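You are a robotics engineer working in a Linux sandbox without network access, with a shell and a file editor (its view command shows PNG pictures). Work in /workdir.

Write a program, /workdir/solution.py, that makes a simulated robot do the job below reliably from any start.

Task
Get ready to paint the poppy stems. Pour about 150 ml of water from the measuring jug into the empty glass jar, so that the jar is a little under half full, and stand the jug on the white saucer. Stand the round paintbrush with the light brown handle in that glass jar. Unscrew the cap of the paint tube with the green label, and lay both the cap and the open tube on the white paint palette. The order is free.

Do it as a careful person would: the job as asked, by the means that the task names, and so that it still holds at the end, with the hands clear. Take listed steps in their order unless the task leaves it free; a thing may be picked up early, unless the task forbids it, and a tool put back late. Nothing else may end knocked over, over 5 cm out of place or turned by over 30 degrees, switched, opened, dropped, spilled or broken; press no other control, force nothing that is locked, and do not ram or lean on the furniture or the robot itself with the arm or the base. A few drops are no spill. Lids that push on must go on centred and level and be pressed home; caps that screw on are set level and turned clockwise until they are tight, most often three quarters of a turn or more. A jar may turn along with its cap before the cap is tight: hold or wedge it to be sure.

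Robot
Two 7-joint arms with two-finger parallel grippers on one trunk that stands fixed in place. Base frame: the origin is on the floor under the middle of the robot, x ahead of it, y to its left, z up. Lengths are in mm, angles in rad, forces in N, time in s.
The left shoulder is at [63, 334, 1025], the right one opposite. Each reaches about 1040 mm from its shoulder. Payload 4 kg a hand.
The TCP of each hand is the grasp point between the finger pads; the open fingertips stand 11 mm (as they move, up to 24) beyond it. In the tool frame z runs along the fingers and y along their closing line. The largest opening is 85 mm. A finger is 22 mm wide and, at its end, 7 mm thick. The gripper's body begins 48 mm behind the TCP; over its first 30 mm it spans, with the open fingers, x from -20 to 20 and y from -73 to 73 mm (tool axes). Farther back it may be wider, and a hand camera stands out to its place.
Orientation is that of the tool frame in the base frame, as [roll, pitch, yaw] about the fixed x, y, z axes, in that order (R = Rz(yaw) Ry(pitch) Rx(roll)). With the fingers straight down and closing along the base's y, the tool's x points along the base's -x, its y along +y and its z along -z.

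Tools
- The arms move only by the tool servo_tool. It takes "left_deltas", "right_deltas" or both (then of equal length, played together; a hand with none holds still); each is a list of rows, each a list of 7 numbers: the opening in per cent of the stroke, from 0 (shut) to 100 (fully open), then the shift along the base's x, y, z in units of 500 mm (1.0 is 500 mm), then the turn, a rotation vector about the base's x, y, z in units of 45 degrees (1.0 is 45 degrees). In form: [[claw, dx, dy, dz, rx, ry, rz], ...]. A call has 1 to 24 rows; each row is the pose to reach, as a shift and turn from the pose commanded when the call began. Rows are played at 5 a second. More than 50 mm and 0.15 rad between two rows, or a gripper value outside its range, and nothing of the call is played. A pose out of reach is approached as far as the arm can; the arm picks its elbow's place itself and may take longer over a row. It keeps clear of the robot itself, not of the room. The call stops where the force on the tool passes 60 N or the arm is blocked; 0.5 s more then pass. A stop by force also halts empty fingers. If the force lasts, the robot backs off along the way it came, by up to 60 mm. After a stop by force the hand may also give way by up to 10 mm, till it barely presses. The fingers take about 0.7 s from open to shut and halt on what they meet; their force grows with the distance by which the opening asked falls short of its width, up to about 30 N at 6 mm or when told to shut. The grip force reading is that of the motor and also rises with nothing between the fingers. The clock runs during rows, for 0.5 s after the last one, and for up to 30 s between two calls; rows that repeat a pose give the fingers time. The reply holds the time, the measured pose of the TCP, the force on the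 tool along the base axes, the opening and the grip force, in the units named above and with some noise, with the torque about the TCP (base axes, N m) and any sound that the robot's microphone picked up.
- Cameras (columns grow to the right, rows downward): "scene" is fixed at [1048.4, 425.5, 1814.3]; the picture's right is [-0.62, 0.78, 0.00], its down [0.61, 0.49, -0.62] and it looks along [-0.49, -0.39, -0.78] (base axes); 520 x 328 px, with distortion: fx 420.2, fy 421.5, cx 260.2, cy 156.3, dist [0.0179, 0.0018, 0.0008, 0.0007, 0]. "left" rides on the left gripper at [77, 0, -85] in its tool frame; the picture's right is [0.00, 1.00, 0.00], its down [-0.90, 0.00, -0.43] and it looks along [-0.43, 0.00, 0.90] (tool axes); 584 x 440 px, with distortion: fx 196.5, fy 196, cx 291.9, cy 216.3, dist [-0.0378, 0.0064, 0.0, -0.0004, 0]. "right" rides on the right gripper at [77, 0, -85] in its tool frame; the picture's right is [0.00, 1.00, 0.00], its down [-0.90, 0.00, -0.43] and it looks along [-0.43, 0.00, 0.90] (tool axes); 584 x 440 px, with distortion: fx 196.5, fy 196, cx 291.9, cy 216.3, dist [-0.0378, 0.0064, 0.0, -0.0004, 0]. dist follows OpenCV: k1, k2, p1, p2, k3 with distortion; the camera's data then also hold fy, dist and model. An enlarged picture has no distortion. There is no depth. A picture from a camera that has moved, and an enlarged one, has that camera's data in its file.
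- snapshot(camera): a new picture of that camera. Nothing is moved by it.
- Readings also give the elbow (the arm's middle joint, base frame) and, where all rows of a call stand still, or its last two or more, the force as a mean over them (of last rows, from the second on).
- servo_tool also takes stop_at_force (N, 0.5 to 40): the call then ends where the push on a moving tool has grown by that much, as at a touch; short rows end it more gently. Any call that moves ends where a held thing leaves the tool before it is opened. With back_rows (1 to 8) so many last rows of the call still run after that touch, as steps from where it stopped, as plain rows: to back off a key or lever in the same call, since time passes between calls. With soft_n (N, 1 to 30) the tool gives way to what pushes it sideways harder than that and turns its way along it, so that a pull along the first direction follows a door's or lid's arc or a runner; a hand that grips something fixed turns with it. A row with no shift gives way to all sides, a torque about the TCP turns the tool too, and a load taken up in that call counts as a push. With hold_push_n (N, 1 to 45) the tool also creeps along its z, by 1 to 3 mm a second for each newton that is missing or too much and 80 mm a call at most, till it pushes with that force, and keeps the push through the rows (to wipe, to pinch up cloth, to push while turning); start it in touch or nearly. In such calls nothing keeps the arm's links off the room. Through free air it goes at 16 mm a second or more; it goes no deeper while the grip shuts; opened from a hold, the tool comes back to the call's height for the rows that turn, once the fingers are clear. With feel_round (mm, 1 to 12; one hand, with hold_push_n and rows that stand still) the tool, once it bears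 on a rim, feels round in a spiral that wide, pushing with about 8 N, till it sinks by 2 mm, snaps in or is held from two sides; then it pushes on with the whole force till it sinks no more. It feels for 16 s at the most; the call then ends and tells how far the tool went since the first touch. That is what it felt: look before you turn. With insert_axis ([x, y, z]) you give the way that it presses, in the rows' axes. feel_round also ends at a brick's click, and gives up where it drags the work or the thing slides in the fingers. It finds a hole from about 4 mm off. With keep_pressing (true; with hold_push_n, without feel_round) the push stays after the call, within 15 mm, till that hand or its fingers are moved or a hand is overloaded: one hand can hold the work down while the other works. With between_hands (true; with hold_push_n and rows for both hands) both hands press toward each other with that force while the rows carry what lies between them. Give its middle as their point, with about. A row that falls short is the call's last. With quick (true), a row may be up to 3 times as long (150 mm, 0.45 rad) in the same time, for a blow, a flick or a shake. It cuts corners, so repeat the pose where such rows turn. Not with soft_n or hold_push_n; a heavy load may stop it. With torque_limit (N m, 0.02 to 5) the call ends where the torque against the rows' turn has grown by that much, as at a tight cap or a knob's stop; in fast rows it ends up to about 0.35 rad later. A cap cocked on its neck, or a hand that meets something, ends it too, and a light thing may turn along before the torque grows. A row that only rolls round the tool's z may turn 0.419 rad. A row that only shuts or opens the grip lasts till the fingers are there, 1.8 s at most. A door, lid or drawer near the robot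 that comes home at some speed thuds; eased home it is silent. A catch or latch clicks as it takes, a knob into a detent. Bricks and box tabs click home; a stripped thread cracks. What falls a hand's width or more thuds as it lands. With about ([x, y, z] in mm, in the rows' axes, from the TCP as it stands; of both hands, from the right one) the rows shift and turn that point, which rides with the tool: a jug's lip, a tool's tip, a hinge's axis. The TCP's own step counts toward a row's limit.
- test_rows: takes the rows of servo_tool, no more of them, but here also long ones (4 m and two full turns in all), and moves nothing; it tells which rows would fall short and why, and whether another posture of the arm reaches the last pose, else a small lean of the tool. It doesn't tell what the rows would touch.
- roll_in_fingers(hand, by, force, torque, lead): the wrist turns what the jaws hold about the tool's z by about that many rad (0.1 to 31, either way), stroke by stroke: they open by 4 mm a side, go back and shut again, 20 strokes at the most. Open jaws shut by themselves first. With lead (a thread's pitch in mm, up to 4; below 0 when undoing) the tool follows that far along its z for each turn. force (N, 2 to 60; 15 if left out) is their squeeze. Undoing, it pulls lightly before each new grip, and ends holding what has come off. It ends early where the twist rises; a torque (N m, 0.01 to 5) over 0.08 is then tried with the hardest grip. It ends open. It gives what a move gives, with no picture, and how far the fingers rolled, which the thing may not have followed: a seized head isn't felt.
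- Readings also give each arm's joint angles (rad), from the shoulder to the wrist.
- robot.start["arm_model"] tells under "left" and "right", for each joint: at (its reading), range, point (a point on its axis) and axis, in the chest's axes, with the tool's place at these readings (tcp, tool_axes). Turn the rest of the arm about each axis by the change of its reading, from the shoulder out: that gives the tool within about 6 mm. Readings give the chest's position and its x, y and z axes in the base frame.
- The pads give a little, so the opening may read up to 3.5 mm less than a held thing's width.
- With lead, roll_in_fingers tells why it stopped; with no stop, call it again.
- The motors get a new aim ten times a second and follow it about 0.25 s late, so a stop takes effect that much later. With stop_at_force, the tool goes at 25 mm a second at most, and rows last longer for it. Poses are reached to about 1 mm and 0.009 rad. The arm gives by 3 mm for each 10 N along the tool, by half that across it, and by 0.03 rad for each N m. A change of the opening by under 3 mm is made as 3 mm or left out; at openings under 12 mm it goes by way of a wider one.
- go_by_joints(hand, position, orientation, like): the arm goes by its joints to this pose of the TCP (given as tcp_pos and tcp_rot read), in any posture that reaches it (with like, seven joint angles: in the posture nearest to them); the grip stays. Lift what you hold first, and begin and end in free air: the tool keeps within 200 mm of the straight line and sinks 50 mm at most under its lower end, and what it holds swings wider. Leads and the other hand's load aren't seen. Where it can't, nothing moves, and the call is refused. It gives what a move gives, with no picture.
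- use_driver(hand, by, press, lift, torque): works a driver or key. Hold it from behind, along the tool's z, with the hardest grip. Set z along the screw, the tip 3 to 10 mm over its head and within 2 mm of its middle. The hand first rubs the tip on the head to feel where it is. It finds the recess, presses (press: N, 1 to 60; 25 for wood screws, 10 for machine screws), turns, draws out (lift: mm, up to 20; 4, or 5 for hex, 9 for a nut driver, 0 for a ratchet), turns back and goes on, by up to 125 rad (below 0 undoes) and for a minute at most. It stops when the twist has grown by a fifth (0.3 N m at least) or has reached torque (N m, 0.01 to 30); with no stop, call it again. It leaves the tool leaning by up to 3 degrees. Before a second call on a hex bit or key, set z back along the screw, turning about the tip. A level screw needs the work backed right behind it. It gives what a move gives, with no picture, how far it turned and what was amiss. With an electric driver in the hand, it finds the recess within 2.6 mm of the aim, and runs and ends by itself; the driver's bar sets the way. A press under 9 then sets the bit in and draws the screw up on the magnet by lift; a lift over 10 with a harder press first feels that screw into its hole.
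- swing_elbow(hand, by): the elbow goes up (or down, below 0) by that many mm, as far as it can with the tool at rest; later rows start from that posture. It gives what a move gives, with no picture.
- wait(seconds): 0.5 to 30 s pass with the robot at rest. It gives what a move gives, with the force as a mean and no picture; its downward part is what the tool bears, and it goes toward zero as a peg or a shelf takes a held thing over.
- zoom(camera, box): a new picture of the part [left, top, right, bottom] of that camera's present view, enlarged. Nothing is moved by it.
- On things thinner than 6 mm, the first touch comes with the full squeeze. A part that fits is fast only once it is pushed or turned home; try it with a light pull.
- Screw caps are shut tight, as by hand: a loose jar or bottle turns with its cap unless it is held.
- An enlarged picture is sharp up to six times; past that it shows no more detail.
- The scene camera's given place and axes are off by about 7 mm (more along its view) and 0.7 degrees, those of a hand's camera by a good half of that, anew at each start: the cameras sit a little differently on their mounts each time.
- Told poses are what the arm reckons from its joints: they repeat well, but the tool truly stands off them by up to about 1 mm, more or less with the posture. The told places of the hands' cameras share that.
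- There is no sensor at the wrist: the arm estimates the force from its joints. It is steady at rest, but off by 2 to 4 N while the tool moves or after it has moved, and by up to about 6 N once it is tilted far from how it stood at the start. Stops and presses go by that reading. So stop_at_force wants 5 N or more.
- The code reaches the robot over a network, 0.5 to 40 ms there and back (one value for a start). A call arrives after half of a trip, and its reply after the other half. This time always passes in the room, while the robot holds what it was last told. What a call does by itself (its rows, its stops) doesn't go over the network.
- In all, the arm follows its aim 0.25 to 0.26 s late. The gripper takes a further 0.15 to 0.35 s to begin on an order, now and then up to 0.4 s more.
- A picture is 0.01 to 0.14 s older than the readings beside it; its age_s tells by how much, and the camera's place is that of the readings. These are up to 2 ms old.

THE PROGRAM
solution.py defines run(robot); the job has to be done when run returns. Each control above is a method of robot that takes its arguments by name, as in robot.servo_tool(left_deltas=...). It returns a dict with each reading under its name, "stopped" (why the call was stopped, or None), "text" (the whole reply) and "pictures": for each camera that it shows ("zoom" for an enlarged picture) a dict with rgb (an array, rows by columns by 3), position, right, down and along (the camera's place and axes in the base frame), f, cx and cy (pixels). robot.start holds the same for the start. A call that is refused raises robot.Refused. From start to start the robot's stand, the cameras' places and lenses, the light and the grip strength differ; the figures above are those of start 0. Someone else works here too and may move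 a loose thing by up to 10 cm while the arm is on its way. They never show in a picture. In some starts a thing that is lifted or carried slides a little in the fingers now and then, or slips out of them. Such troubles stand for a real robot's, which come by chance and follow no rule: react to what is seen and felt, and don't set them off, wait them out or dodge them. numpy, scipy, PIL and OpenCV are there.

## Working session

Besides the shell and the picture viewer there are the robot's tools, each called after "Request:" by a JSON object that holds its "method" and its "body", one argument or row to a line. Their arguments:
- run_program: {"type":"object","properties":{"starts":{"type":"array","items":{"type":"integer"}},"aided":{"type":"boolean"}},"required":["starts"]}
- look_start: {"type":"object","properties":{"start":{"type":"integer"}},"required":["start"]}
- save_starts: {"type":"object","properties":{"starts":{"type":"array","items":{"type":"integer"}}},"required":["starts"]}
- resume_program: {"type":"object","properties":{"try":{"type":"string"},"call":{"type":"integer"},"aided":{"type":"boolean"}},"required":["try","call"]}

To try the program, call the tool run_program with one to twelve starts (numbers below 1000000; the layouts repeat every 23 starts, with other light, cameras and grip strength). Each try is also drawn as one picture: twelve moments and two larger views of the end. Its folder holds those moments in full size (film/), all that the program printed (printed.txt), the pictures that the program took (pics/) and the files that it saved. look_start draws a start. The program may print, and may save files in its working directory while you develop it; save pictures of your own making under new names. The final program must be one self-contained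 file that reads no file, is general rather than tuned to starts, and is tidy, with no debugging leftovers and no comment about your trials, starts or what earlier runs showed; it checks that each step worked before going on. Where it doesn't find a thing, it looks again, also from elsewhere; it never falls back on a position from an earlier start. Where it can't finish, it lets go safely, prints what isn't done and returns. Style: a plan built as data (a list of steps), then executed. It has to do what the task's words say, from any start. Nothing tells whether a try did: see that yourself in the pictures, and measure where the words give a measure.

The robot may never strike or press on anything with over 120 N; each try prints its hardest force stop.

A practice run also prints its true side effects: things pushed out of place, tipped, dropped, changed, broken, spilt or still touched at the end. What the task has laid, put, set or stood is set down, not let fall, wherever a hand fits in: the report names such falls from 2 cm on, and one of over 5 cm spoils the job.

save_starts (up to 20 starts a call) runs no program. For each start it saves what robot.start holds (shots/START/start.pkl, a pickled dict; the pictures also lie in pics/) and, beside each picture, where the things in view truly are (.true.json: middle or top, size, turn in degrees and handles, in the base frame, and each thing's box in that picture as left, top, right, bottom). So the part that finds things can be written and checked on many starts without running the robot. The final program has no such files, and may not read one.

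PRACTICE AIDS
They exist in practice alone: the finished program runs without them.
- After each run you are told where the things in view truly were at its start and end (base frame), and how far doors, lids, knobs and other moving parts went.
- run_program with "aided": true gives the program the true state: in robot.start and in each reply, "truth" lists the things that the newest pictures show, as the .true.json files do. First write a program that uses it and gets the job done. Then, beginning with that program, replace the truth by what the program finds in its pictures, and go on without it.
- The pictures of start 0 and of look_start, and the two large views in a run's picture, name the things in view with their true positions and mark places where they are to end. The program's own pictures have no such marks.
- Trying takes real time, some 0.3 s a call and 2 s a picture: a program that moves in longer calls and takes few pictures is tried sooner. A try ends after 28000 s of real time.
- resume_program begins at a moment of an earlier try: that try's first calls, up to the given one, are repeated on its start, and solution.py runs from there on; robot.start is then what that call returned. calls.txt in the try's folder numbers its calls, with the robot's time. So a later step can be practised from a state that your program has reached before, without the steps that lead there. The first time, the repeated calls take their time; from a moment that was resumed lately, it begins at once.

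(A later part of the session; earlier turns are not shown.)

View /workdir/v/scene0.png

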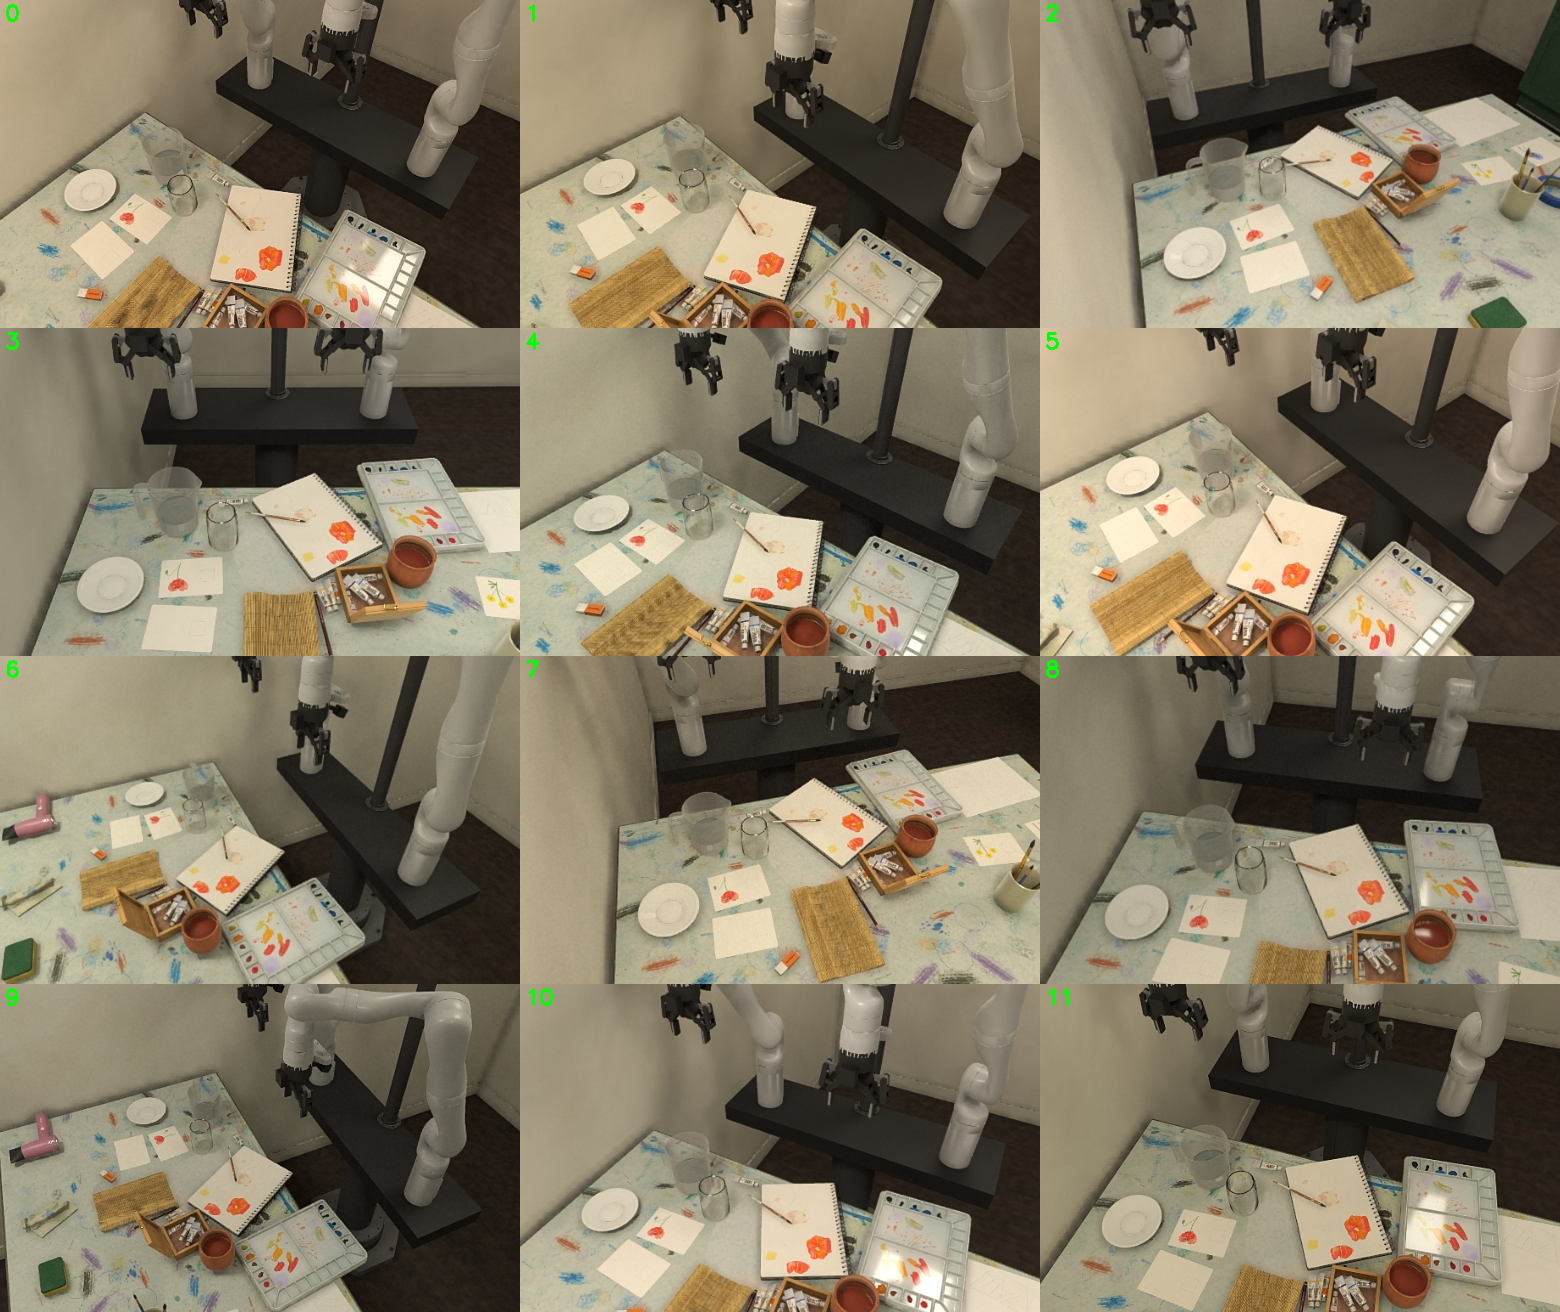

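View /workdir/v/scene1.png

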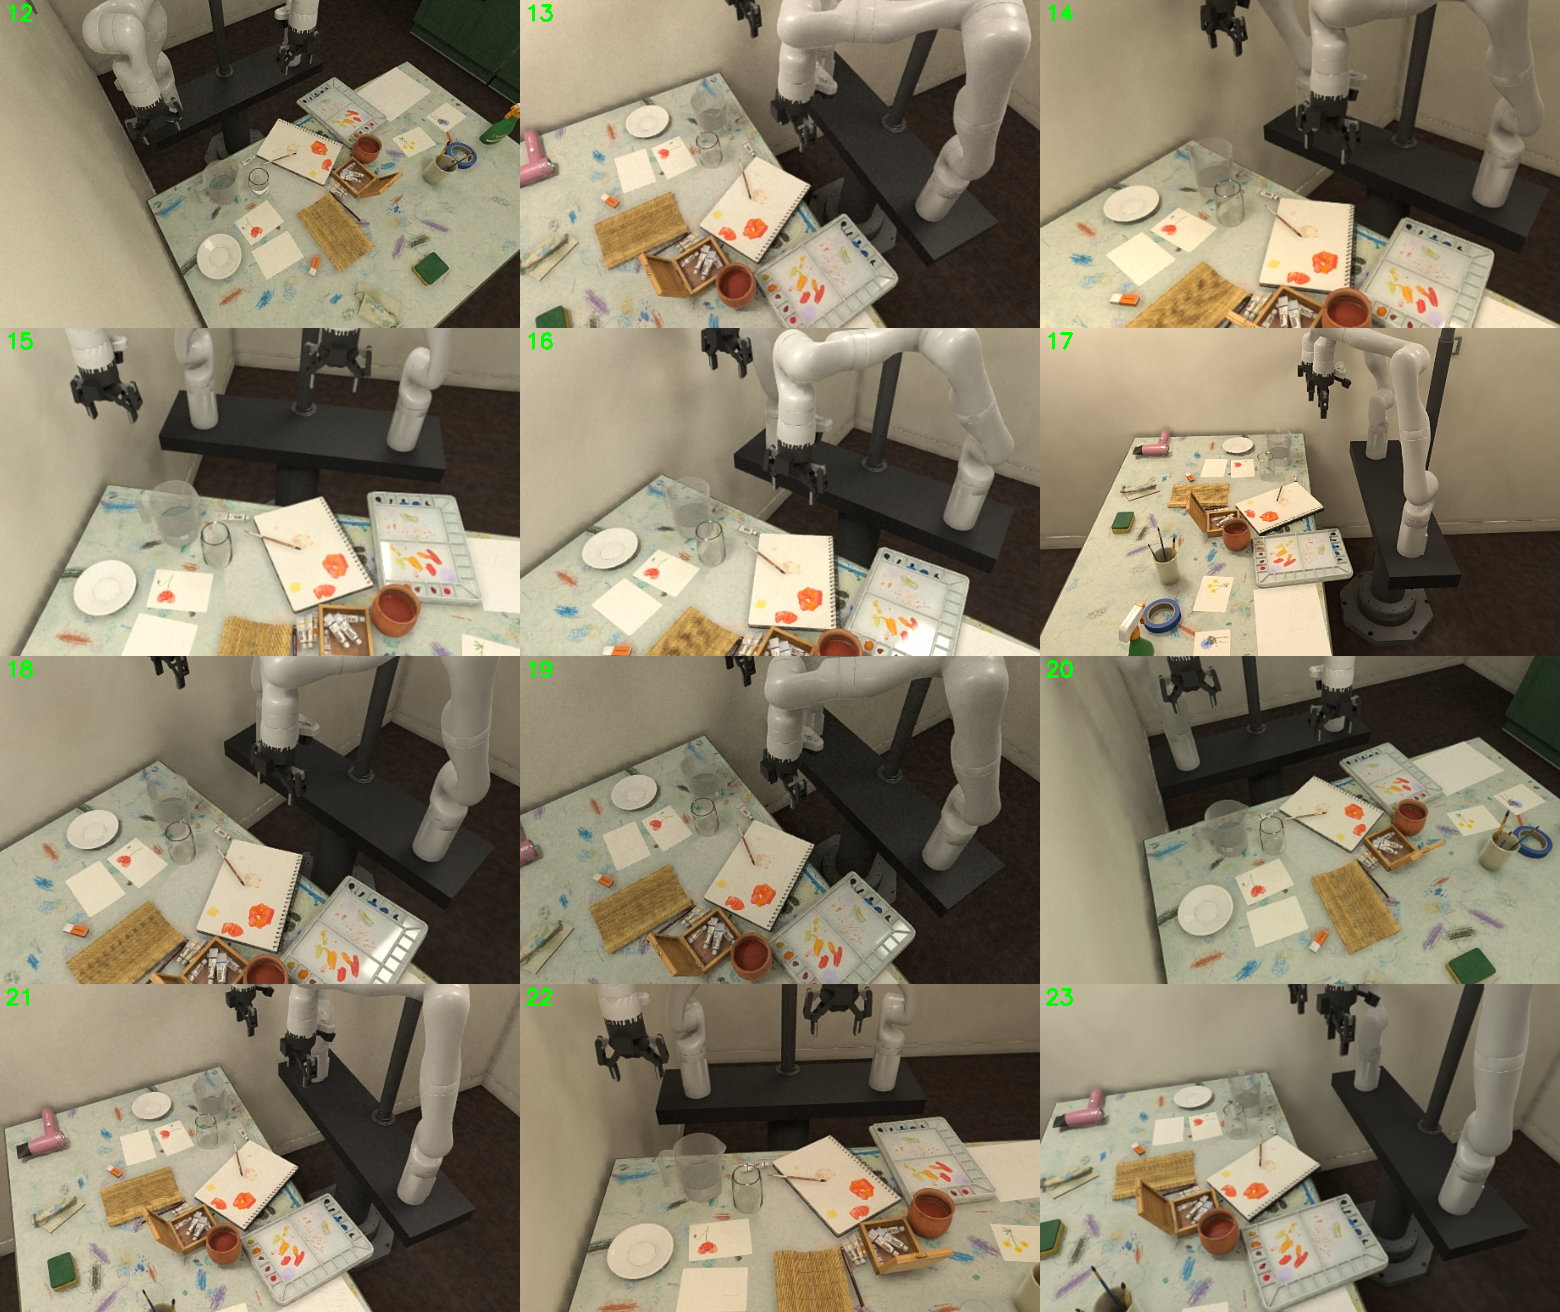

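```bash
cd /workdir && grep -E "^[0-9]|jug|jar|sap green|paintbrush|saucer|paint palette" truth.txt | awk '/^[0-9]/{printf "\n%s ", $1; next}{printf "%s | ", $0}' | sed 's/  */ /g' | sed 's/\[173.0, 120.0, 145.0\]//; s/\[76.0, 76.0, 105.0\]//; s/\[150.0, 148.0, 20.0\]//; s/\[7.0, 7.0, 164.0\]//; s/\[25.0, 17.0, 77.0\]//; s/\[234.0, 327.0, 13.0\]//; s/\.0//g; s/\[7[0-9][0-9], [0-9]*\]//g' | cut -c1-260
```

```text
0 measuring jug [580, -295, 822]  -90 0  [[580, -375, 830]] | glass jar [640, -160, 802]  -90 0  | saucer [780, -410, 760]  -90 0  | round paintbrush [578, -26, 769]  168 90  | sap green paint tube [511, -143, 757]  1 87  | paint palette [517, 366, 765]  -84 0
1 measuring jug [530, -345, 822]  -90 0  [[530, -425, 830]] | glass jar [590, -210, 802]  -90 0  | saucer [730, -460, 760]  -90 0  | round paintbrush [528, -76, 769]  168 90  | sap green paint tube [461, -193, 757]  1 87  | paint palette [467, 316, 765]  -84 0
2 measuring jug [530, -295, 822]  -90 0  [[530, -375, 830]] | glass jar [590, -160, 802]  -90 0  | saucer [730, -410, 760]  -90 0  | round paintbrush [528, -26, 769]  168 90  | sap green paint tube [461, -143, 757]  1 87  | paint palette [467, 366, 765]  -84 0
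3 measuring jug [580, -295, 822]  -90 0  [[580, -375, 830]] | glass jar [640, -160, 802]  -90 0  | saucer [780, -410, 760]  -90 0  | round paintbrush [578, -26, 769]  168 90  | sap green paint tube [511, -143, 757]  1 87  | paint palette [517, 366, 765]  -84 0
4 measuring jug [530, -345, 822]  -90 0  [[530, -425, 830]] | glass jar [590, -210, 802]  -90 0  | saucer [730, -460, 760]  -90 0  | round paintbrush [528, -76, 769]  168 90  | sap green paint tube [461, -193, 757]  1 87  | paint palette [467, 316, 765]  -84 0
5 measuring jug [530, -295, 822]  -90 0  [[530, -375, 830]] | glass jar [590, -160, 802]  -90 0  | saucer [730, -410, 760]  -90 0  | round paintbrush [528, -26, 769]  168 90  | sap green paint tube [461, -143, 757]  1 87  | paint palette [467, 366, 765]  -84 0
6 measuring jug [580, -295, 822]  -90 0  [[580, -375, 830]] | glass jar [640, -160, 802]  -90 0  | saucer [780, -410, 760]  -90 0  | round paintbrush [578, -26, 769]  168 90  | sap green paint tube [511, -143, 757]  1 87  | paint palette [517, 366, 765]  -84 0
7 measuring jug [530, -345, 822]  -90 0  [[530, -425, 830]] | glass jar [590, -210, 802]  -90 0  | saucer [730, -460, 760]  -90 0  | round paintbrush [528, -76, 769]  168 90  | sap green paint tube [461, -193, 757]  1 87  | paint palette [467, 316, 765]  -84 0
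8 measuring jug [530, -295, 822]  -90 0  [[530, -375, 830]] | glass jar [590, -160, 802]  -90 0  | saucer [730, -410, 760]  -90 0  | round paintbrush [528, -26, 769]  168 90  | sap green paint tube [461, -143, 757]  1 87  | paint palette [467, 366, 765]  -84 0
9 measuring jug [580, -295, 822]  -90 0  [[580, -375, 830]] | glass jar [640, -160, 802]  -90 0  | saucer [780, -410, 760]  -90 0  | round paintbrush [578, -26, 769]  168 90  | sap green paint tube [511, -143, 757]  1 87  | paint palette [517, 366, 765]  -84 0
10 measuring jug [530, -345, 822]  -90 0  [[530, -425, 830]] | glass jar [590, -210, 802]  -90 0  | saucer [730, -460, 760]  -90 0  | round paintbrush [528, -76, 769]  168 90  | sap green paint tube [461, -193, 757]  1 87  | paint palette [467, 316, 765]  -84 
11 measuring jug [530, -295, 822]  -90 0  [[530, -375, 830]] | glass jar [590, -160, 802]  -90 0  | saucer [730, -410, 760]  -90 0  | round paintbrush [528, -26, 769]  168 90  | sap green paint tube [461, -143, 757]  1 87  | paint palette [467, 366, 765]  -84 
12 measuring jug [530, -345, 822]  -90 0  [[530, -425, 830]] | glass jar [590, -210, 802]  -90 0  | saucer [730, -460, 760]  -90 0  | round paintbrush [528, -76, 769]  168 90  | sap green paint tube [461, -193, 757]  1 87  | paint palette [467, 316, 765]  -84 
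13 measuring jug [530, -295, 822]  -90 0  [[530, -375, 830]] | glass jar [590, -160, 802]  -90 0  | saucer [730, -410, 760]  -90 0  | round paintbrush [528, -26, 769]  168 90  | sap green paint tube [461, -143, 757]  1 87  | paint palette [467, 366, 765]  -84 
14 measuring jug [530, -345, 822]  -90 0  [[530, -425, 830]] | glass jar [590, -210, 802]  -90 0  | saucer [730, -460, 760]  -90 0  | round paintbrush [528, -76, 769]  168 90  | sap green paint tube [461, -193, 757]  1 87  | paint palette [467, 316, 765]  -84 
15 measuring jug [530, -295, 822]  -90 0  [[530, -375, 830]] | glass jar [590, -160, 802]  -90 0  | saucer [730, -410, 760]  -90 0  | round paintbrush [528, -26, 769]  168 90  | sap green paint tube [461, -143, 757]  1 87  | paint palette [467, 366, 765]  -84 
16 measuring jug [530, -345, 822]  -90 0  [[530, -425, 830]] | glass jar [590, -210, 802]  -90 0  | saucer [730, -460, 760]  -90 0  | round paintbrush [528, -76, 769]  168 90  | sap green paint tube [461, -193, 757]  1 87  | paint palette [467, 316, 765]  -84 
17 measuring jug [530, -295, 822]  -90 0  [[530, -375, 830]] | glass jar [590, -160, 802]  -90 0  | saucer [730, -410, 760]  -90 0  | round paintbrush [528, -26, 769]  168 90  | sap green paint tube [461, -143, 757]  1 87  | paint palette [467, 366, 765]  -84 
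18 measuring jug [530, -295, 822]  -90 0  [[530, -375, 830]] | glass jar [590, -160, 802]  -90 0  | saucer [730, -410, 760]  -90 0  | round paintbrush [528, -26, 769]  168 90  | sap green paint tube [461, -143, 757]  1 87  | paint palette [467, 366, 765]  -84 
19 measuring jug [530, -295, 822]  -90 0  [[530, -375, 830]] | glass jar [590, -160, 802]  -90 0  | saucer [730, -410, 760]  -90 0  | round paintbrush [528, -26, 769]  168 90  | sap green paint tube [461, -143, 757]  1 87  | paint palette [467, 366, 765]  -84 
20 measuring jug [530, -295, 822]  -90 0  [[530, -375, 830]] | glass jar [590, -160, 802]  -90 0  | saucer [730, -410, 760]  -90 0  | round paintbrush [528, -26, 769]  168 90  | sap green paint tube [461, -143, 757]  1 87  | paint palette [467, 366, 765]  -84 
21 measuring jug [530, -295, 822]  -90 0  [[530, -375, 830]] | glass jar [590, -160, 802]  -90 0  | saucer [730, -410, 760]  -90 0  | round paintbrush [528, -26, 769]  168 90  | sap green paint tube [461, -143, 757]  1 87  | paint palette [467, 366, 765]  -84 
22 measuring jug [530, -295, 822]  -90 0  [[530, -375, 830]] | glass jar [590, -160, 802]  -90 0  | saucer [730, -410, 760]  -90 0  | round paintbrush [528, -26, 769]  168 90  | sap green paint tube [461, -143, 757]  1 87  | paint palette [467, 366, 765]  -84 
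23 measuring jug [580, -295, 822]  -90 0  [[580, -375, 830]] | glass jar [640, -160, 802]  -90 0  | saucer [780, -410, 760]  -90 0  | round paintbrush [578, -26, 769]  168 90  | sap green paint tube [511, -143, 757]  1 87  | paint palette [517, 366, 765]  -84 
24 measuring jug [530, -345, 822]  -90 0  [[530, -425, 830]] | glass jar [590, -210, 802]  -90 0  | saucer [730, -460, 760]  -90 0  | round paintbrush [528, -76, 769]  168 90  | sap green paint tube [461, -193, 757]  1 87  | paint palette [467, 316, 765]  -84 
25 measuring jug [530, -295, 822]  -90 0  [[530, -375, 830]] | glass jar [590, -160, 802]  -90 0  | saucer [730, -410, 760]  -90 0  | round paintbrush [528, -26, 769]  168 90  | sap green paint tube [461, -143, 757]  1 87  | paint palette [467, 366, 765]  -84 
26 measuring jug [580, -295, 822]  -90 0  [[580, -375, 830]] | glass jar [640, -160, 802]  -90 0  | saucer [780, -410, 760]  -90 0  | round paintbrush [578, -26, 769]  168 90  | sap green paint tube [511, -143, 757]  1 87  | paint palette [517, 366, 765]  -84 
27 measuring jug [530, -345, 822]  -90 0  [[530, -425, 830]] | glass jar [590, -210, 802]  -90 0  | saucer [730, -460, 760]  -90 0  | round paintbrush [528, -76, 769]  168 90  | sap green paint tube [461, -193, 757]  1 87  | paint palette [467, 316, 765]  -84 
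28 measuring jug [530, -295, 822]  -90 0  [[530, -375, 830]] | glass jar [590, -160, 802]  -90 0  | saucer [730, -410, 760]  -90 0  | round paintbrush [528, -26, 769]  168 90  | sap green paint tube [461, -143, 757]  1 87  | paint palette [467, 366, 765]  -84 
29 measuring jug [580, -295, 822]  -90 0  [[580, -375, 830]] | glass jar [640, -160, 802]  -90 0  | saucer [780, -410, 760]  -90 0  | round paintbrush [578, -26, 769]  168 90  | sap green paint tube [511, -143, 757]  1 87  | paint palette [517, 366, 765]  -84 
30 measuring jug [530, -345, 822]  -90 0  [[530, -425, 830]] | glass jar [590, -210, 802]  -90 0  | saucer [730, -460, 760]  -90 0  | round paintbrush [528, -76, 769]  168 90  | sap green paint tube [461, -193, 757]  1 87  | paint palette [467, 316, 765]  -84 
31 measuring jug [530, -295, 822]  -90 0  [[530, -375, 830]] | glass jar [590, -160, 802]  -90 0  | saucer [730, -410, 760]  -90 0  | round paintbrush [528, -26, 769]  168 90  | sap green paint tube [461, -143, 757]  1 87  | paint palette [467, 366, 765]  -84 
32 measuring jug [580, -295, 822]  -90 0  [[580, -375, 830]] | glass jar [640, -160, 802]  -90 0  | saucer [780, -410, 760]  -90 0  | round paintbrush [578, -26, 769]  168 90  | sap green paint tube [511, -143, 757]  1 87  | paint palette [517, 366, 765]  -84 
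33 measuring jug [530, -345, 822]  -90 0  [[530, -425, 830]] | glass jar [590, -210, 802]  -90 0  | saucer [730, -460, 760]  -90 0  | round paintbrush [528, -76, 769]  168 90  | sap green paint tube [461, -193, 757]  1 87  | paint palette [467, 316, 765]  -84 
34 measuring jug [530, -295, 822]  -90 0  [[530, -375, 830]] | glass jar [590, -160, 802]  -90 0  | saucer [730, -410, 760]  -90 0  | round paintbrush [528, -26, 769]  168 90  | sap green paint tube [461, -143, 757]  1 87  | paint palette [467, 366, 765]  -84 
35 measuring jug [530, -345, 822]  -90 0  [[530, -425, 830]] | glass jar [590, -210, 802]  -90 0  | saucer [730, -460, 760]  -90 0  | round paintbrush [528, -76, 769]  168 90  | sap green paint tube [461, -193, 757]  1 87  | paint palette [467, 316, 765]  -84 
36 measuring jug [530, -295, 822]  -90 0  [[530, -375, 830]] | glass jar [590, -160, 802]  -90 0  | saucer [730, -410, 760]  -90 0  | round paintbrush [528, -26, 769]  168 90  | sap green paint tube [461, -143, 757]  1 87  | paint palette [467, 366, 765]  -84 
37 measuring jug [530, -345, 822]  -90 0  [[530, -425, 830]] | glass jar [590, -210, 802]  -90 0  | saucer [730, -460, 760]  -90 0  | round paintbrush [528, -76, 769]  168 90  | sap green paint tube [461, -193, 757]  1 87  | paint palette [467, 316, 765]  -84 
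38 measuring jug [530, -295, 822]  -90 0  [[530, -375, 830]] | glass jar [590, -160, 802]  -90 0  | saucer [730, -410, 760]  -90 0  | round paintbrush [528, -26, 769]  168 90  | sap green paint tube [461, -143, 757]  1 87  | paint palette [467, 366, 765]  -84 
39 measuring jug [530, -345, 822]  -90 0  [[530, -425, 830]] | glass jar [590, -210, 802]  -90 0  | saucer [730, -460, 760]  -90 0  | round paintbrush [528, -76, 769]  168 90  | sap green paint tube [461, -193, 757]  1 87  | paint palette [467, 316, 765]  -84 
```

Request:
{"method": "look_start", "body": {
  "start": 3
}}

```text
t: 0.0
left_tcp_pos: [441.1, 129.0, 1127.4]
left_tcp_rot: [3.142, -0.002, 3.141]
left_force: [0.0, 0.0, 0.0]
left_torque: [0.0, 0.0, 0.0]
left_finger_gap: 85.3
left_finger_force: 0.0
left_joint angles: [0.157, 0.319, -0.483, 1.251, 0.147, 1.606, 2.525]
left_elbow: [188.9, 315.9, 1425.0]
right_tcp_pos: [441.1, -318.1, 1110.9]
right_tcp_rot: [3.14, 0.003, 3.141]
right_force: [0.0, 0.0, 0.0]
right_torque: [0.0, 0.0, 0.0]
right_finger_gap: 85.3
right_finger_force: 0.0
right_joint angles: [2.143, -0.478, 1.587, 1.504, 0.48, 1.618, 2.616]
right_elbow: [172.0, -482.3, 1401.0]
chest position: [-0.0, 0.1, 1024.5]
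chest axes: [[1.0, -0.0002, 0.0], [0.0002, 1.0, 0.0], [0.0, 0.0, 1.0]]
pictures: runs/003_start3/pics/000_scene.png, runs/003_start3/pics/000_right.png, runs/003_start3/pics/000_left.png
```

```bash
mkdir -p /workdir/dev && cd /workdir && cat > dev/base.py <<'EOF'
import numpy as np, cv2, pickle
from scipy.spatial.transform import Rotation as Rot

def unit(v):
    v=np.asarray(v,float); return v/np.linalg.norm(v)
def frame(z,x):
    z=unit(z); x=np.asarray(x,float); x=unit(x-z*(x@z)); return np.column_stack([x,np.cross(z,x),z])
def rv(v): return Rot.from_rotvec(v).as_matrix()
DOWN=frame([0,0,-1],[-1,0,0])
class Rig:
    def __init__(s,robot):
        s.r=robot; s.last=robot.start; s.grip={}; s.n=0
        for h in('left','right'):
            s.grip[h]=100 if s.last[h+'_finger_gap']>83 else 0
    def pose(s,h):
        return np.array(s.last[h+'_tcp_pos']),Rot.from_euler('xyz',s.last[h+'_tcp_rot']).as_matrix()
    def call(s,name,**k):
        o=getattr(s.r,name)(**k)
        if 'left_tcp_pos' in o: s.last=o
        return o
    def move(s,h,p=None,R=None,grip=None,step=40,turn=0.12,hold=1,**k):
        p0,R0=s.pose(h)
        p=p0 if p is None else np.asarray(p,float); R=R0 if R is None else R
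        if grip is not None: s.grip[h]=grip
        d=p-p0; w=Rot.from_matrix(R@R0.T).as_rotvec()
        n=int(max(1,np.ceil(np.linalg.norm(d)/step),np.ceil(np.linalg.norm(w)/turn)))
        done=0;o=None
        while done<n:
            m=min(n-done,24-hold)
            rows=[[s.grip[h],*(d*i/n/500),*(w*i/n/(np.pi/4))] for i in range(1,m+1)]
            done+=m
            if done==n: rows+=[rows[-1]]*hold
            o=s.call('servo_tool',**{h+'_deltas':[[float(x) for x in r] for r in rows]},**k)
            if o['stopped']: print('STOPPED',o['stopped']); break
        return o
    def save(s,name,pic):
        pickle.dump(pic,open(name+'.pkl','wb'))
    def snap(s,cam,name):
        o=s.r.snapshot(camera=cam); s.save(name,o['pictures'][cam]); return o['pictures'][cam]
    def zoom(s,cam,box,name):
        o=s.r.zoom(camera=cam,box=[float(b) for b in box]); s.save(name,o['pictures']['zoom']); return o['pictures']['zoom']
    def zoom_at(s,cam,pic,P,half,name):
        u,v=project(pic,P); return s.zoom(cam,[u-half,v-half*0.75,u+half,v+half*.75],name)
def project(pic,P):
    d=np.asarray(P,float)-pic['position']; z=d@pic['along']; x=d@pic['right']/z; y=d@pic['down']/z
    k=pic.get('dist')
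    if k is not None:
        r2=x*x+y*y; g=1+k[0]*r2+k[1]*r2*r2
        x,y=x*g+2*k[2]*x*y+k[3]*(r2+2*x*x),y*g+k[2]*(r2+2*y*y)+2*k[3]*x*y
    return np.stack([pic['cx']+pic['f']*x,pic['cy']+pic.get('fy',pic['f'])*y],-1)
def truth(o):
    return {t['name']:t for t in o['truth']} if isinstance(o['truth'],list) else o['truth']
EOF
cat > dev/e1.py <<'EOF'
def run(robot):
    g=Rig(robot)
    print(robot.start['truth'])
    sc=robot.start['pictures']['scene']
    z=g.zoom_at('scene',sc,[580,-295,820],50,'s_jug')
    print({k:(v if k!='rgb' else v.shape) for k,v in z.items()})
    g.zoom_at('scene',sc,[640,-160,800],40,'s_jar')
    o=g.move('right',[500,-140,960],DOWN)
    print(o['text']); print(o.keys(), o['pictures'].keys())
    p=g.snap('right','r1')
    g.zoom_at('right',p,[511,-143,757],50,'r_tube')
    g.zoom_at('right',p,[578,-26,769],80,'r_brush')
    g.zoom_at('right',p,[640,-160,800],70,'r_jar')
    g.zoom_at('right',p,[580,-310,830],110,'r_jug')
    o=g.move('right',[500,-140,1100],DOWN)
    o=g.move('right',[560,-320,1050],DOWN)
    p=g.snap('right','r2')
    g.zoom_at('right',p,[580,-310,830],90,'r_jug2')
    o=g.move('left',[500,366,1000],DOWN)
    p=g.snap('left','l1')
    g.zoom_at('left',p,[517,366,765],150,'l_pal')
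EOF
cat dev/base.py dev/e1.py > solution.py
```

```text
(no output)
```

Request:
{"method": "run_program", "body": {
  "starts": [3],
  "aided": true
}}

```text
start 3: the program ran to its end; ended at 8 s after 15 calls; force stops 0; side effects: none; picture: runs/004_start3/film.png
truly, at the start (base frame, mm): measuring jug middle [580.0, -295.0, 822.0], turned -90.0 degrees; glass jar middle [640.0, -160.0, 802.0], turned -90.0 degrees; saucer middle [780.0, -410.0, 760.0], turned -90.0 degrees; round paintbrush middle [578.0, -26.0, 769.0], turned 168.0 degrees; sap green paint tube middle [511.0, -143.0, 757.0], turned 1.0 degrees; paint palette middle [517.0, 366.0, 765.0], turned -84.0 degrees; poppy page middle [589.0, 69.0, 765.0], turned to -0.0 degrees (shut 0.0, open 160.0); sketchbook middle [583.0, 80.0, 761.0], turned -61.0 degrees; tube cap middle [510.0, -104.0, 759.0], turned 1.0 degrees; palette lid middle [516.0, 362.0, 754.0], turned -84.0 degrees
truly, at the end (base frame, mm): measuring jug middle [580.0, -295.0, 822.0], turned -90.0 degrees; glass jar middle [640.0, -160.0, 802.0], turned -90.0 degrees; saucer middle [780.0, -410.0, 760.0], turned -90.0 degrees; round paintbrush middle [578.0, -26.0, 769.0], turned 168.0 degrees; sap green paint tube middle [511.0, -143.0, 757.0], turned 1.0 degrees; paint palette middle [517.0, 366.0, 765.0], turned -84.0 degrees; palette lid middle [516.0, 362.0, 754.0], turned -84.0 degrees; terracotta water pot middle [745.0, 280.0, 795.0], turned -90.0 degrees; tube cap middle [510.0, -104.0, 759.0], turned 1.0 degrees; poppy study card middle [750.0, -230.0, 750.0], turned -86.0 degrees; pencil sketch middle [564.0, 641.0, 750.0], its own corners [[447.0, 780.0, 751.0], [472.0, 484.0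, 750.0], [681.0, 502.0, 750.0], [656.0, 798.0, 750.0]], 100% lying open; sketchbook middle [583.0, 80.0, 761.0], turned -61.0 degrees; tube cap middle [759.0, 213.0, 762.0], turned 6.0 degrees; poppy page middle [589.0, 69.0, 765.0], turned to -0.0 degrees (shut 0.0, open 160.0); violet paint tube middle [762.0, 175.0, 760.0], turned 6.0 degrees; cobalt blue paint tube middle [789.0, 178.0, 765.0], turned -41.0 degrees
truly, parts that move: poppy page turns from 0 (shut) to 160 (open) degrees: -0 at the start, -0 to -0 on the way, -0 at the end
paintbrush', 'centre': [578.0, -26.0, 769.0], 'size': [7.0, 7.0, 164.0], 'yaw': 168.0, 'tilt': 90, 'foot_top_z': [766.0, 773.0]}, {'name': 'sap green paint tube', 'centre': [511.0, -143.0, 757.0], 'size': [25.0, 17.0, 77.0], 'yaw': 1.0, 'tilt': 87, 'foot_top_z': [746.0, 767.0]}, {'name': 'paint palette', 'centre': [517.0, 366.0, 765.0], 'size': [234.0, 327.0, 13.0], 'yaw': -84.0, 'tilt': 0, 'foot_top_z': [759.0, 772.0]}, {'name': 'poppy page', 'centre': [589.0, 69.0, 765.0], 'handles': [[549.0, -65.0, 766.0]], 'moves': 'turns', 'axis': [-0.87, -0.49, 0.0], 'pivot': [534.0, 167.0, 761.0], 'now': -0.0, 'shut_open': [0.0, 160.0]}, {'name': 'sketchbook', 'centre': [583.0, 80.0, 761.0], 'size': [223.0, 298.0, 23.0], 'yaw': -61.0, 'tilt': 0, 'foot_top_z': [750.0, 773.0]}, {'name': 'tube cap', 'centre': [510.0, -104.0, 759.0], 'size': [12.0, 13.0, 10.0], 'yaw': 1.0, 'tilt': 87, 'foot_top_z': [752.0, 766.0]}, {'name': 'palette lid', 'centre': [516.0, 362.0, 754.0], 'size': [247.0, 340.0, 9.0], 'yaw': -84.0, 'tilt': 0, 'foot_top_z': [750.0, 759.0]}]
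{'position': array([1363.8,  -74.4, 1657.1]), 'right': array([0.007, 1.   , 0.   ]), 'down': array([ 0.6933, -0.0049, -0.7206]), 'along': array([-0.7206,  0.005 , -0.6933]), 'f': 1968.6, 'cx': 648.9, 'cy': 59.1, 'age_s': 0.084, 'rgb': (327, 520, 3)}
t: 2.2
left_tcp_pos: [441.1, 129.0, 1127.4]
left_tcp_rot: [3.142, -0.002, 3.141]
left_force: [-0.5, -0.8, 0.0]
left_torque: [0.06, -0.07, 0.05]
left_finger_gap: 85.3
left_finger_force: 0.1
left_joint angles: [0.157, 0.319, -0.483, 1.251, 0.147, 1.606, 2.525]
left_elbow: [188.9, 315.9, 1425.0]
right_tcp_pos: [499.4, -139.6, 960.0]
right_tcp_rot: [3.14, 0.002, 3.141]
right_force: [-0.6, -0.4, -0.1]
right_torque: [-0.04, -0.3, -0.11]
right_finger_gap: 85.3
right_finger_force: 0.0
right_joint angles: [2.854, -0.73, 1.97, 1.55, 0.688, 1.321, 2.176]
right_elbow: [328.8, -395.0, 1342.2]
right joints allow a turn about the tool's z of: [5.411, -1.222]
chest position: [-0.0, 0.1, 1024.5]
chest axes: [[1.0, 0.0001, 0.0], [-0.0001, 1.0, 0.0], [0.0, 0.0, 1.0]]
dict_keys(['stopped', 'text', 't', 'left_tcp_pos', 'left_tcp_rot', 'left_force', 'left_torque', 'left_finger_gap', 'left_finger_force', 'left_joint angles', 'left_elbow', 'right_tcp_pos', 'right_tcp_rot', 'right_force', 'right_torque', 'right_finger_gap', 'right_finger_force', 'right_joint angles', 'right_elbow', "right joints allow a turn about the tool's z of", 'chest position', 'chest axes', 'truth', 'pictures']) dict_keys([])
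```

```bash
cd /workdir && ls runs/004_start3 runs/004_start3/pics; cat runs/004_start3/calls.txt; cat > dev/mont.py <<'EOF'
import sys,pickle,cv2,numpy as np,os
def load(f):
    if f.endswith('.pkl'): return pickle.load(open(f,'rb'))['rgb'][:,:,::-1].copy()
    return cv2.imread(f)
def mont(files,cols,out,W=None,label=True):
    ims=[load(f) if isinstance(f,str) else f for f in files]
    if W: ims=[cv2.resize(i,(W,int(i.shape[0]*W/i.shape[1])),interpolation=cv2.INTER_AREA if W<i.shape[1] else cv2.INTER_CUBIC) for i in ims]
    h=max(i.shape[0] for i in ims); w=max(i.shape[1] for i in ims)
    rows=(len(ims)+cols-1)//cols
    o=np.zeros((rows*h,cols*w,3),np.uint8)
    for k,i in enumerate(ims):
        y,x=k//cols*h,k%cols*w
        o[y:y+i.shape[0],x:x+i.shape[1]]=i
        if label and isinstance(files[k],str): cv2.putText(o,'/'.join(files[k].split('/')[-2:])[-28:-4],(x+3,y+12),0,0.4,(0,255,0),1)
    cv2.imwrite(out,o)
if __name__=='__main__':
    mont(sys.argv[3:],int(sys.argv[1]),'/workdir/v/m.png',int(sys.argv[2]) or None)
EOF
cd runs/004_start3; python3 ../../dev/mont.py 3 0 s_jug.pkl s_jar.pkl r1.pkl r_tube.pkl r_brush.pkl r_jar.pkl r_jug.pkl r_jug2.pkl l_pal.pkl
```

```text
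runs/004_start3:
calls.txt
film
film.png
l1.pkl
l_pal.pkl
pics
printed.txt
r1.pkl
r2.pkl
r_brush.pkl
r_jar.pkl
r_jug.pkl
r_jug2.pkl
r_tube.pkl
s_jar.pkl
s_jug.pkl
solution.py

runs/004_start3/pics:
000_left.json
000_left.png
000_right.json
000_right.png
000_scene.json
000_scene.png
001_zoom.json
001_zoom.png
002_zoom.json
002_zoom.png
004_right.json
004_right.png
005_zoom.json
005_zoom.png
006_zoom.json
006_zoom.png
007_zoom.json
007_zoom.png
008_zoom.json
008_zoom.png
012_right.json
012_right.png
013_zoom.json
013_zoom.png
015_left.json
015_left.png
016_zoom.json
016_zoom.png
1 0.0 s zoom
2 0.1 s zoom
3 2.2 s servo_tool
4 2.2 s snapshot
5 2.3 s zoom
6 2.3 s zoom
7 2.3 s zoom
8 2.4 s zoom
9 3.9 s servo_tool
10 5.8 s servo_tool
11 5.8 s snapshot
12 5.9 s zoom
13 8.0 s servo_tool
14 8.0 s snapshot
15 8.1 s zoom
```

View /workdir/v/m.png

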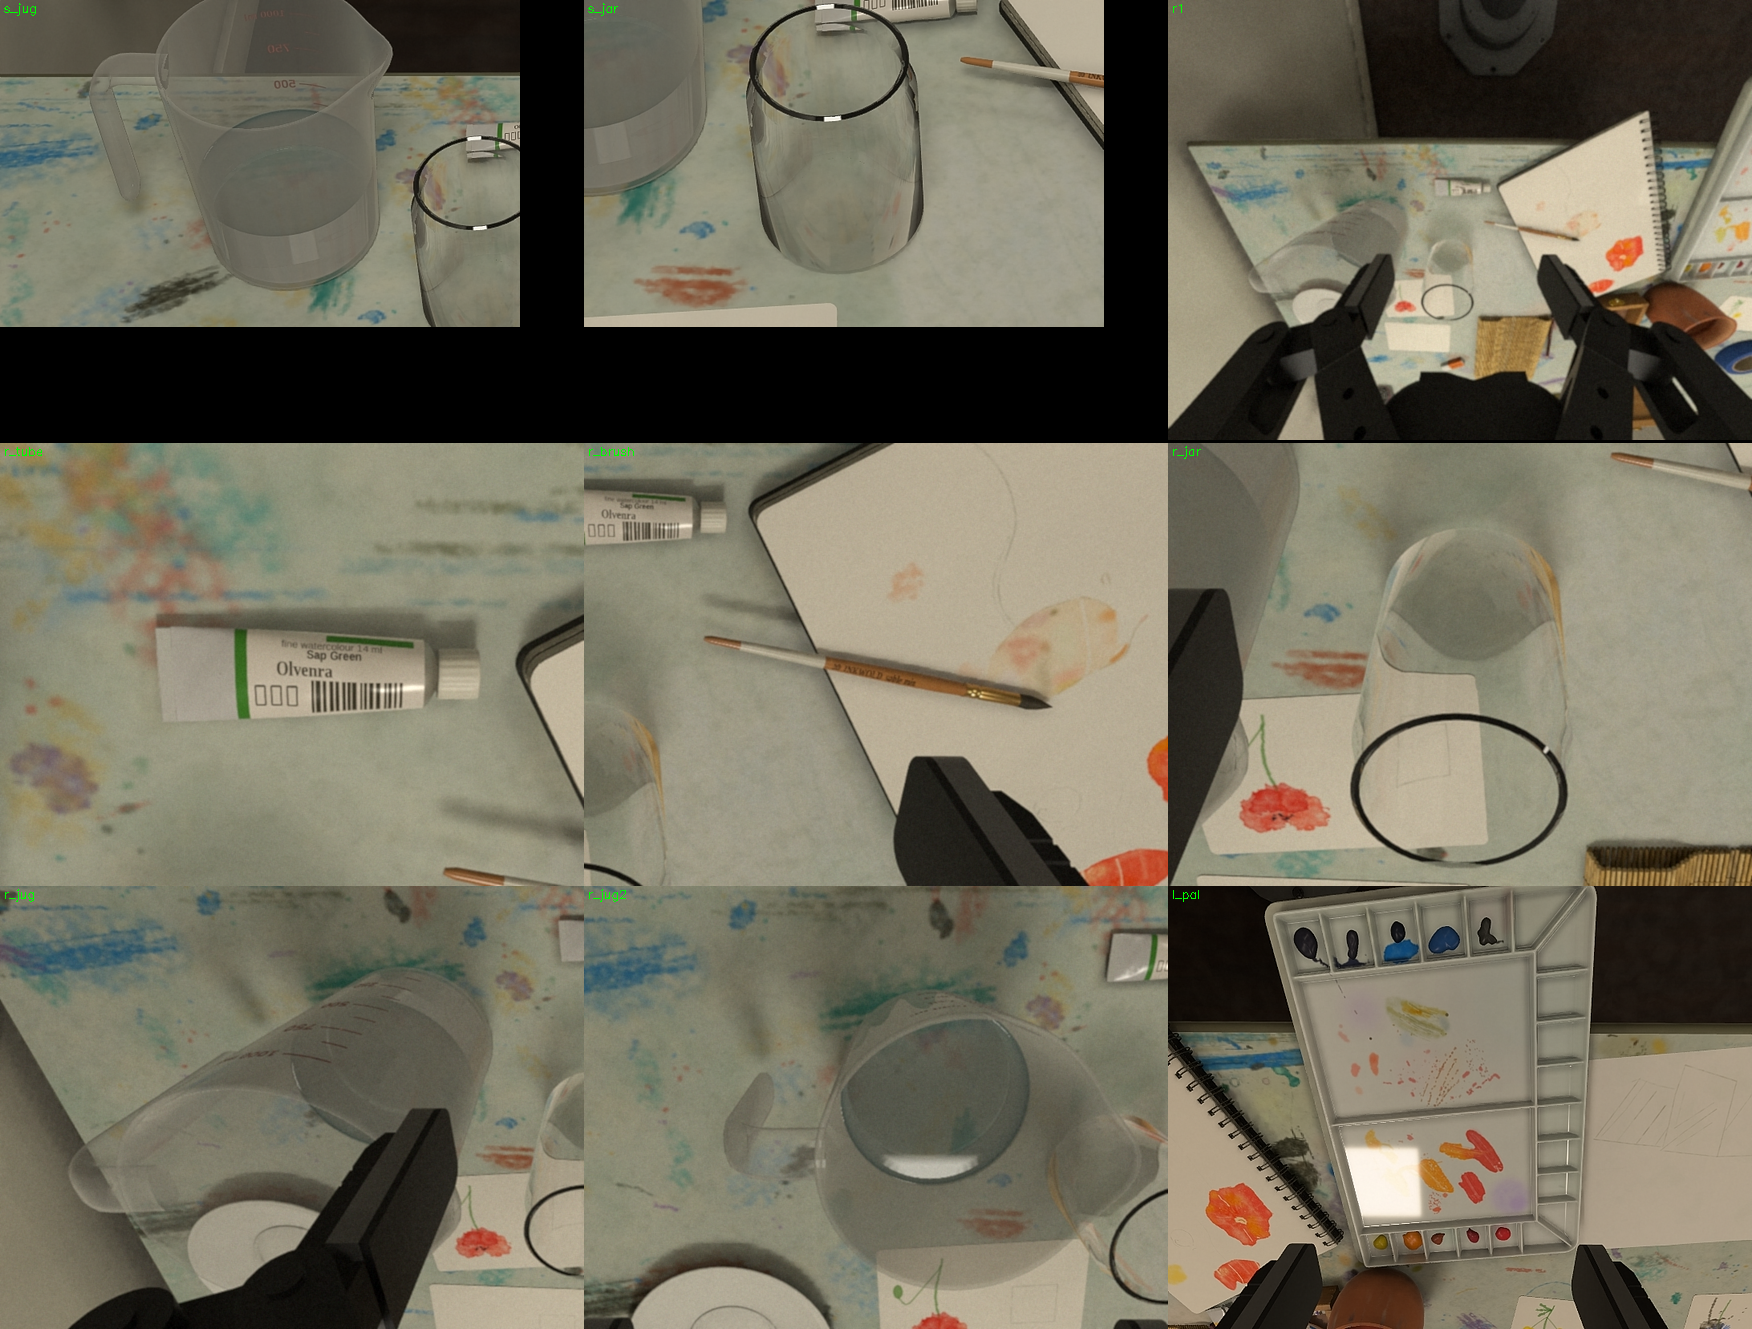

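```bash
cd /workdir && cat >> dev/base.py <<'EOF'
CAM_P=np.array([77.,0,-85])
_a=np.arctan2(0.4287,0.9034)
CAM_R=np.column_stack([[0,1,0],[-np.cos(_a),0,-np.sin(_a)],[-np.sin(_a),0,np.cos(_a)]])
def look(c,yaw,pitch):
    "camera under the hand; pitch: degrees under the horizon"
    y,p=np.radians([yaw,pitch])
    al=np.array([np.cos(y)*np.cos(p),np.sin(y)*np.cos(p),-np.sin(p)])
    ri=np.array([-np.sin(y),np.cos(y),0])
    R=np.column_stack([ri,np.cross(al,ri),al])@CAM_R.T
    return np.array(c)-R@CAM_P,R
EOF
cat > dev/e2.py <<'EOF'
def run(robot):
    g=Rig(robot)
    g.move('right',[520,-380,1200],DOWN)
    def view(h,c,yaw,pitch,name,zs):
        p,R=look(c,yaw,pitch)
        o=g.move(h,p,R); print(name,np.round(g.pose(h)[0]-p,1),o[h+'_joint angles'],o[h+'_elbow'])
        pic=g.snap(h,name)
        for k,(P,half) in enumerate(zs): g.zoom_at(h,pic,P,half,f'{name}_{k}')
    jug=[580,-310,822]; jar=[640,-160,802]
    view('left',[400,0,950],-45,20,'a',[(jug,70),(jar,50)])
    view('left',[370,-160,850],-45,5,'b',[(jug,100),(jar,60)])
    view('left',[350,-280,840],-45,5,'c',[(jug,140),([580,-370,840],70),([580,-235,870],50)])
    view('left',[370,-160,850],-45,5,'b2',[])
    view('left',[430,20,900],-45,15,'d',[])
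    view('left',[620,80,840],-90,10,'e',[(jar,55),(jug,55)])
    g.move('left',[500,150,1100],DOWN)
    view('right',[480,-380,1100],0,65,'f',[(jug,90),([780,-410,760],60)])
    view('right',[580,-375,1080],0,75,'g',[(jug,120),([580,-375,860],50)])
EOF
cat dev/base.py dev/e2.py > solution.py
```

```text
(no output)
```

Request:
{"method": "run_program", "body": {
  "starts": [3],
  "aided": true
}}

```text
start 3: the program crashed; ended at 8 s after 14 calls; force stops 0; side effects: none; picture: runs/005_start3/film.png
truly, at the start (base frame, mm): measuring jug middle [580.0, -295.0, 822.0], turned -90.0 degrees; glass jar middle [640.0, -160.0, 802.0], turned -90.0 degrees; saucer middle [780.0, -410.0, 760.0], turned -90.0 degrees; round paintbrush middle [578.0, -26.0, 769.0], turned 168.0 degrees; sap green paint tube middle [511.0, -143.0, 757.0], turned 1.0 degrees; paint palette middle [517.0, 366.0, 765.0], turned -84.0 degrees; poppy page middle [589.0, 69.0, 765.0], turned to -0.0 degrees (shut 0.0, open 160.0); sketchbook middle [583.0, 80.0, 761.0], turned -61.0 degrees; tube cap middle [510.0, -104.0, 759.0], turned 1.0 degrees; palette lid middle [516.0, 362.0, 754.0], turned -84.0 degrees
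truly, at the end (base frame, mm): measuring jug middle [580.0, -295.0, 822.0], turned -90.0 degrees; glass jar middle [640.0, -160.0, 802.0], turned -90.0 degrees; saucer middle [780.0, -410.0, 760.0], turned -90.0 degrees; round paintbrush middle [578.0, -26.0, 769.0], turned 168.0 degrees; sap green paint tube middle [511.0, -143.0, 757.0], turned 1.0 degrees; paint palette middle [517.0, 366.0, 765.0], turned -84.0 degrees; tube cap middle [510.0, -104.0, 759.0], turned 1.0 degrees; poppy study card middle [750.0, -230.0, 750.0], turned -86.0 degrees
truly, parts that move: poppy page turns from 0 (shut) to 160 (open) degrees: -0 at the start, -0 to -0 on the way, -0 at the end
a [-0.9 -0.3 -0.7] [0.935, 0.426, 0.225, 2.04, 0.838, -0.141, 2.286] [167.9, 191.9, 1407.1]
b [0.  0.5 0.4] [1.548, 0.911, 0.707, 1.941, 0.099, -0.559, 2.454] [74.1, -4.9, 1279.0]
c [ 0.3 -0.6 -0.1] [1.635, 1.063, 0.735, 1.56, -0.002, -0.244, 2.393] [43.0, -39.0, 1226.0]
Traceback (most recent call last):
  File "solution.py", line 74, in run
    view('left',[350,-280,840],-45,5,'c',[(jug,140),([580,-370,840],70),([580,-235,870],50)])
    ~~~~^^^^^^^^^^^^^^^^^^^^^^^^^^^^^^^^^^^^^^^^^^^^^^^^^^^^^^^^^^^^^^^^^^^^^^^^^^^^^^^^^^^^^
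  File "solution.py", line 70, in view
    for k,(P,half) in enumerate(zs): g.zoom_at(h,pic,P,half,f'{name}_{k}')
                                     ~~~~~~~~~^^^^^^^^^^^^^^^^^^^^^^^^^^^^
  File "solution.py", line 43, in zoom_at
    u,v=project(pic,P); return s.zoom(cam,[u-half,v-half*0.75,u+half,v+half*.75],name)
                               ~~~~~~^^^^^^^^^^^^^^^^^^^^^^^^^^^^^^^^^^^^^^^^^^^^^^^^^
  File "solution.py", line 41, in zoom
    o=s.r.zoom(camera=cam,box=[float(b) for b in box]); s.save(name,o['pictures']['zoom']); return o['pictures']['zoom']
Refused: 623.5424314926559 is not a number from 0 to 584
```

```bash
cd /workdir && python3 - <<'EOF'
s=open('dev/base.py').read()
s=s.replace("u,v=project(pic,P); return","u,v=project(pic,P); H,W=pic['rgb'].shape[:2]; u=np.clip(u,half,W-half); v=np.clip(v,half*.75,H-half*.75); return")
open('dev/base.py','w').write(s)
EOF
cat dev/base.py dev/e2.py > solution.py
```

```text
(no output)
```

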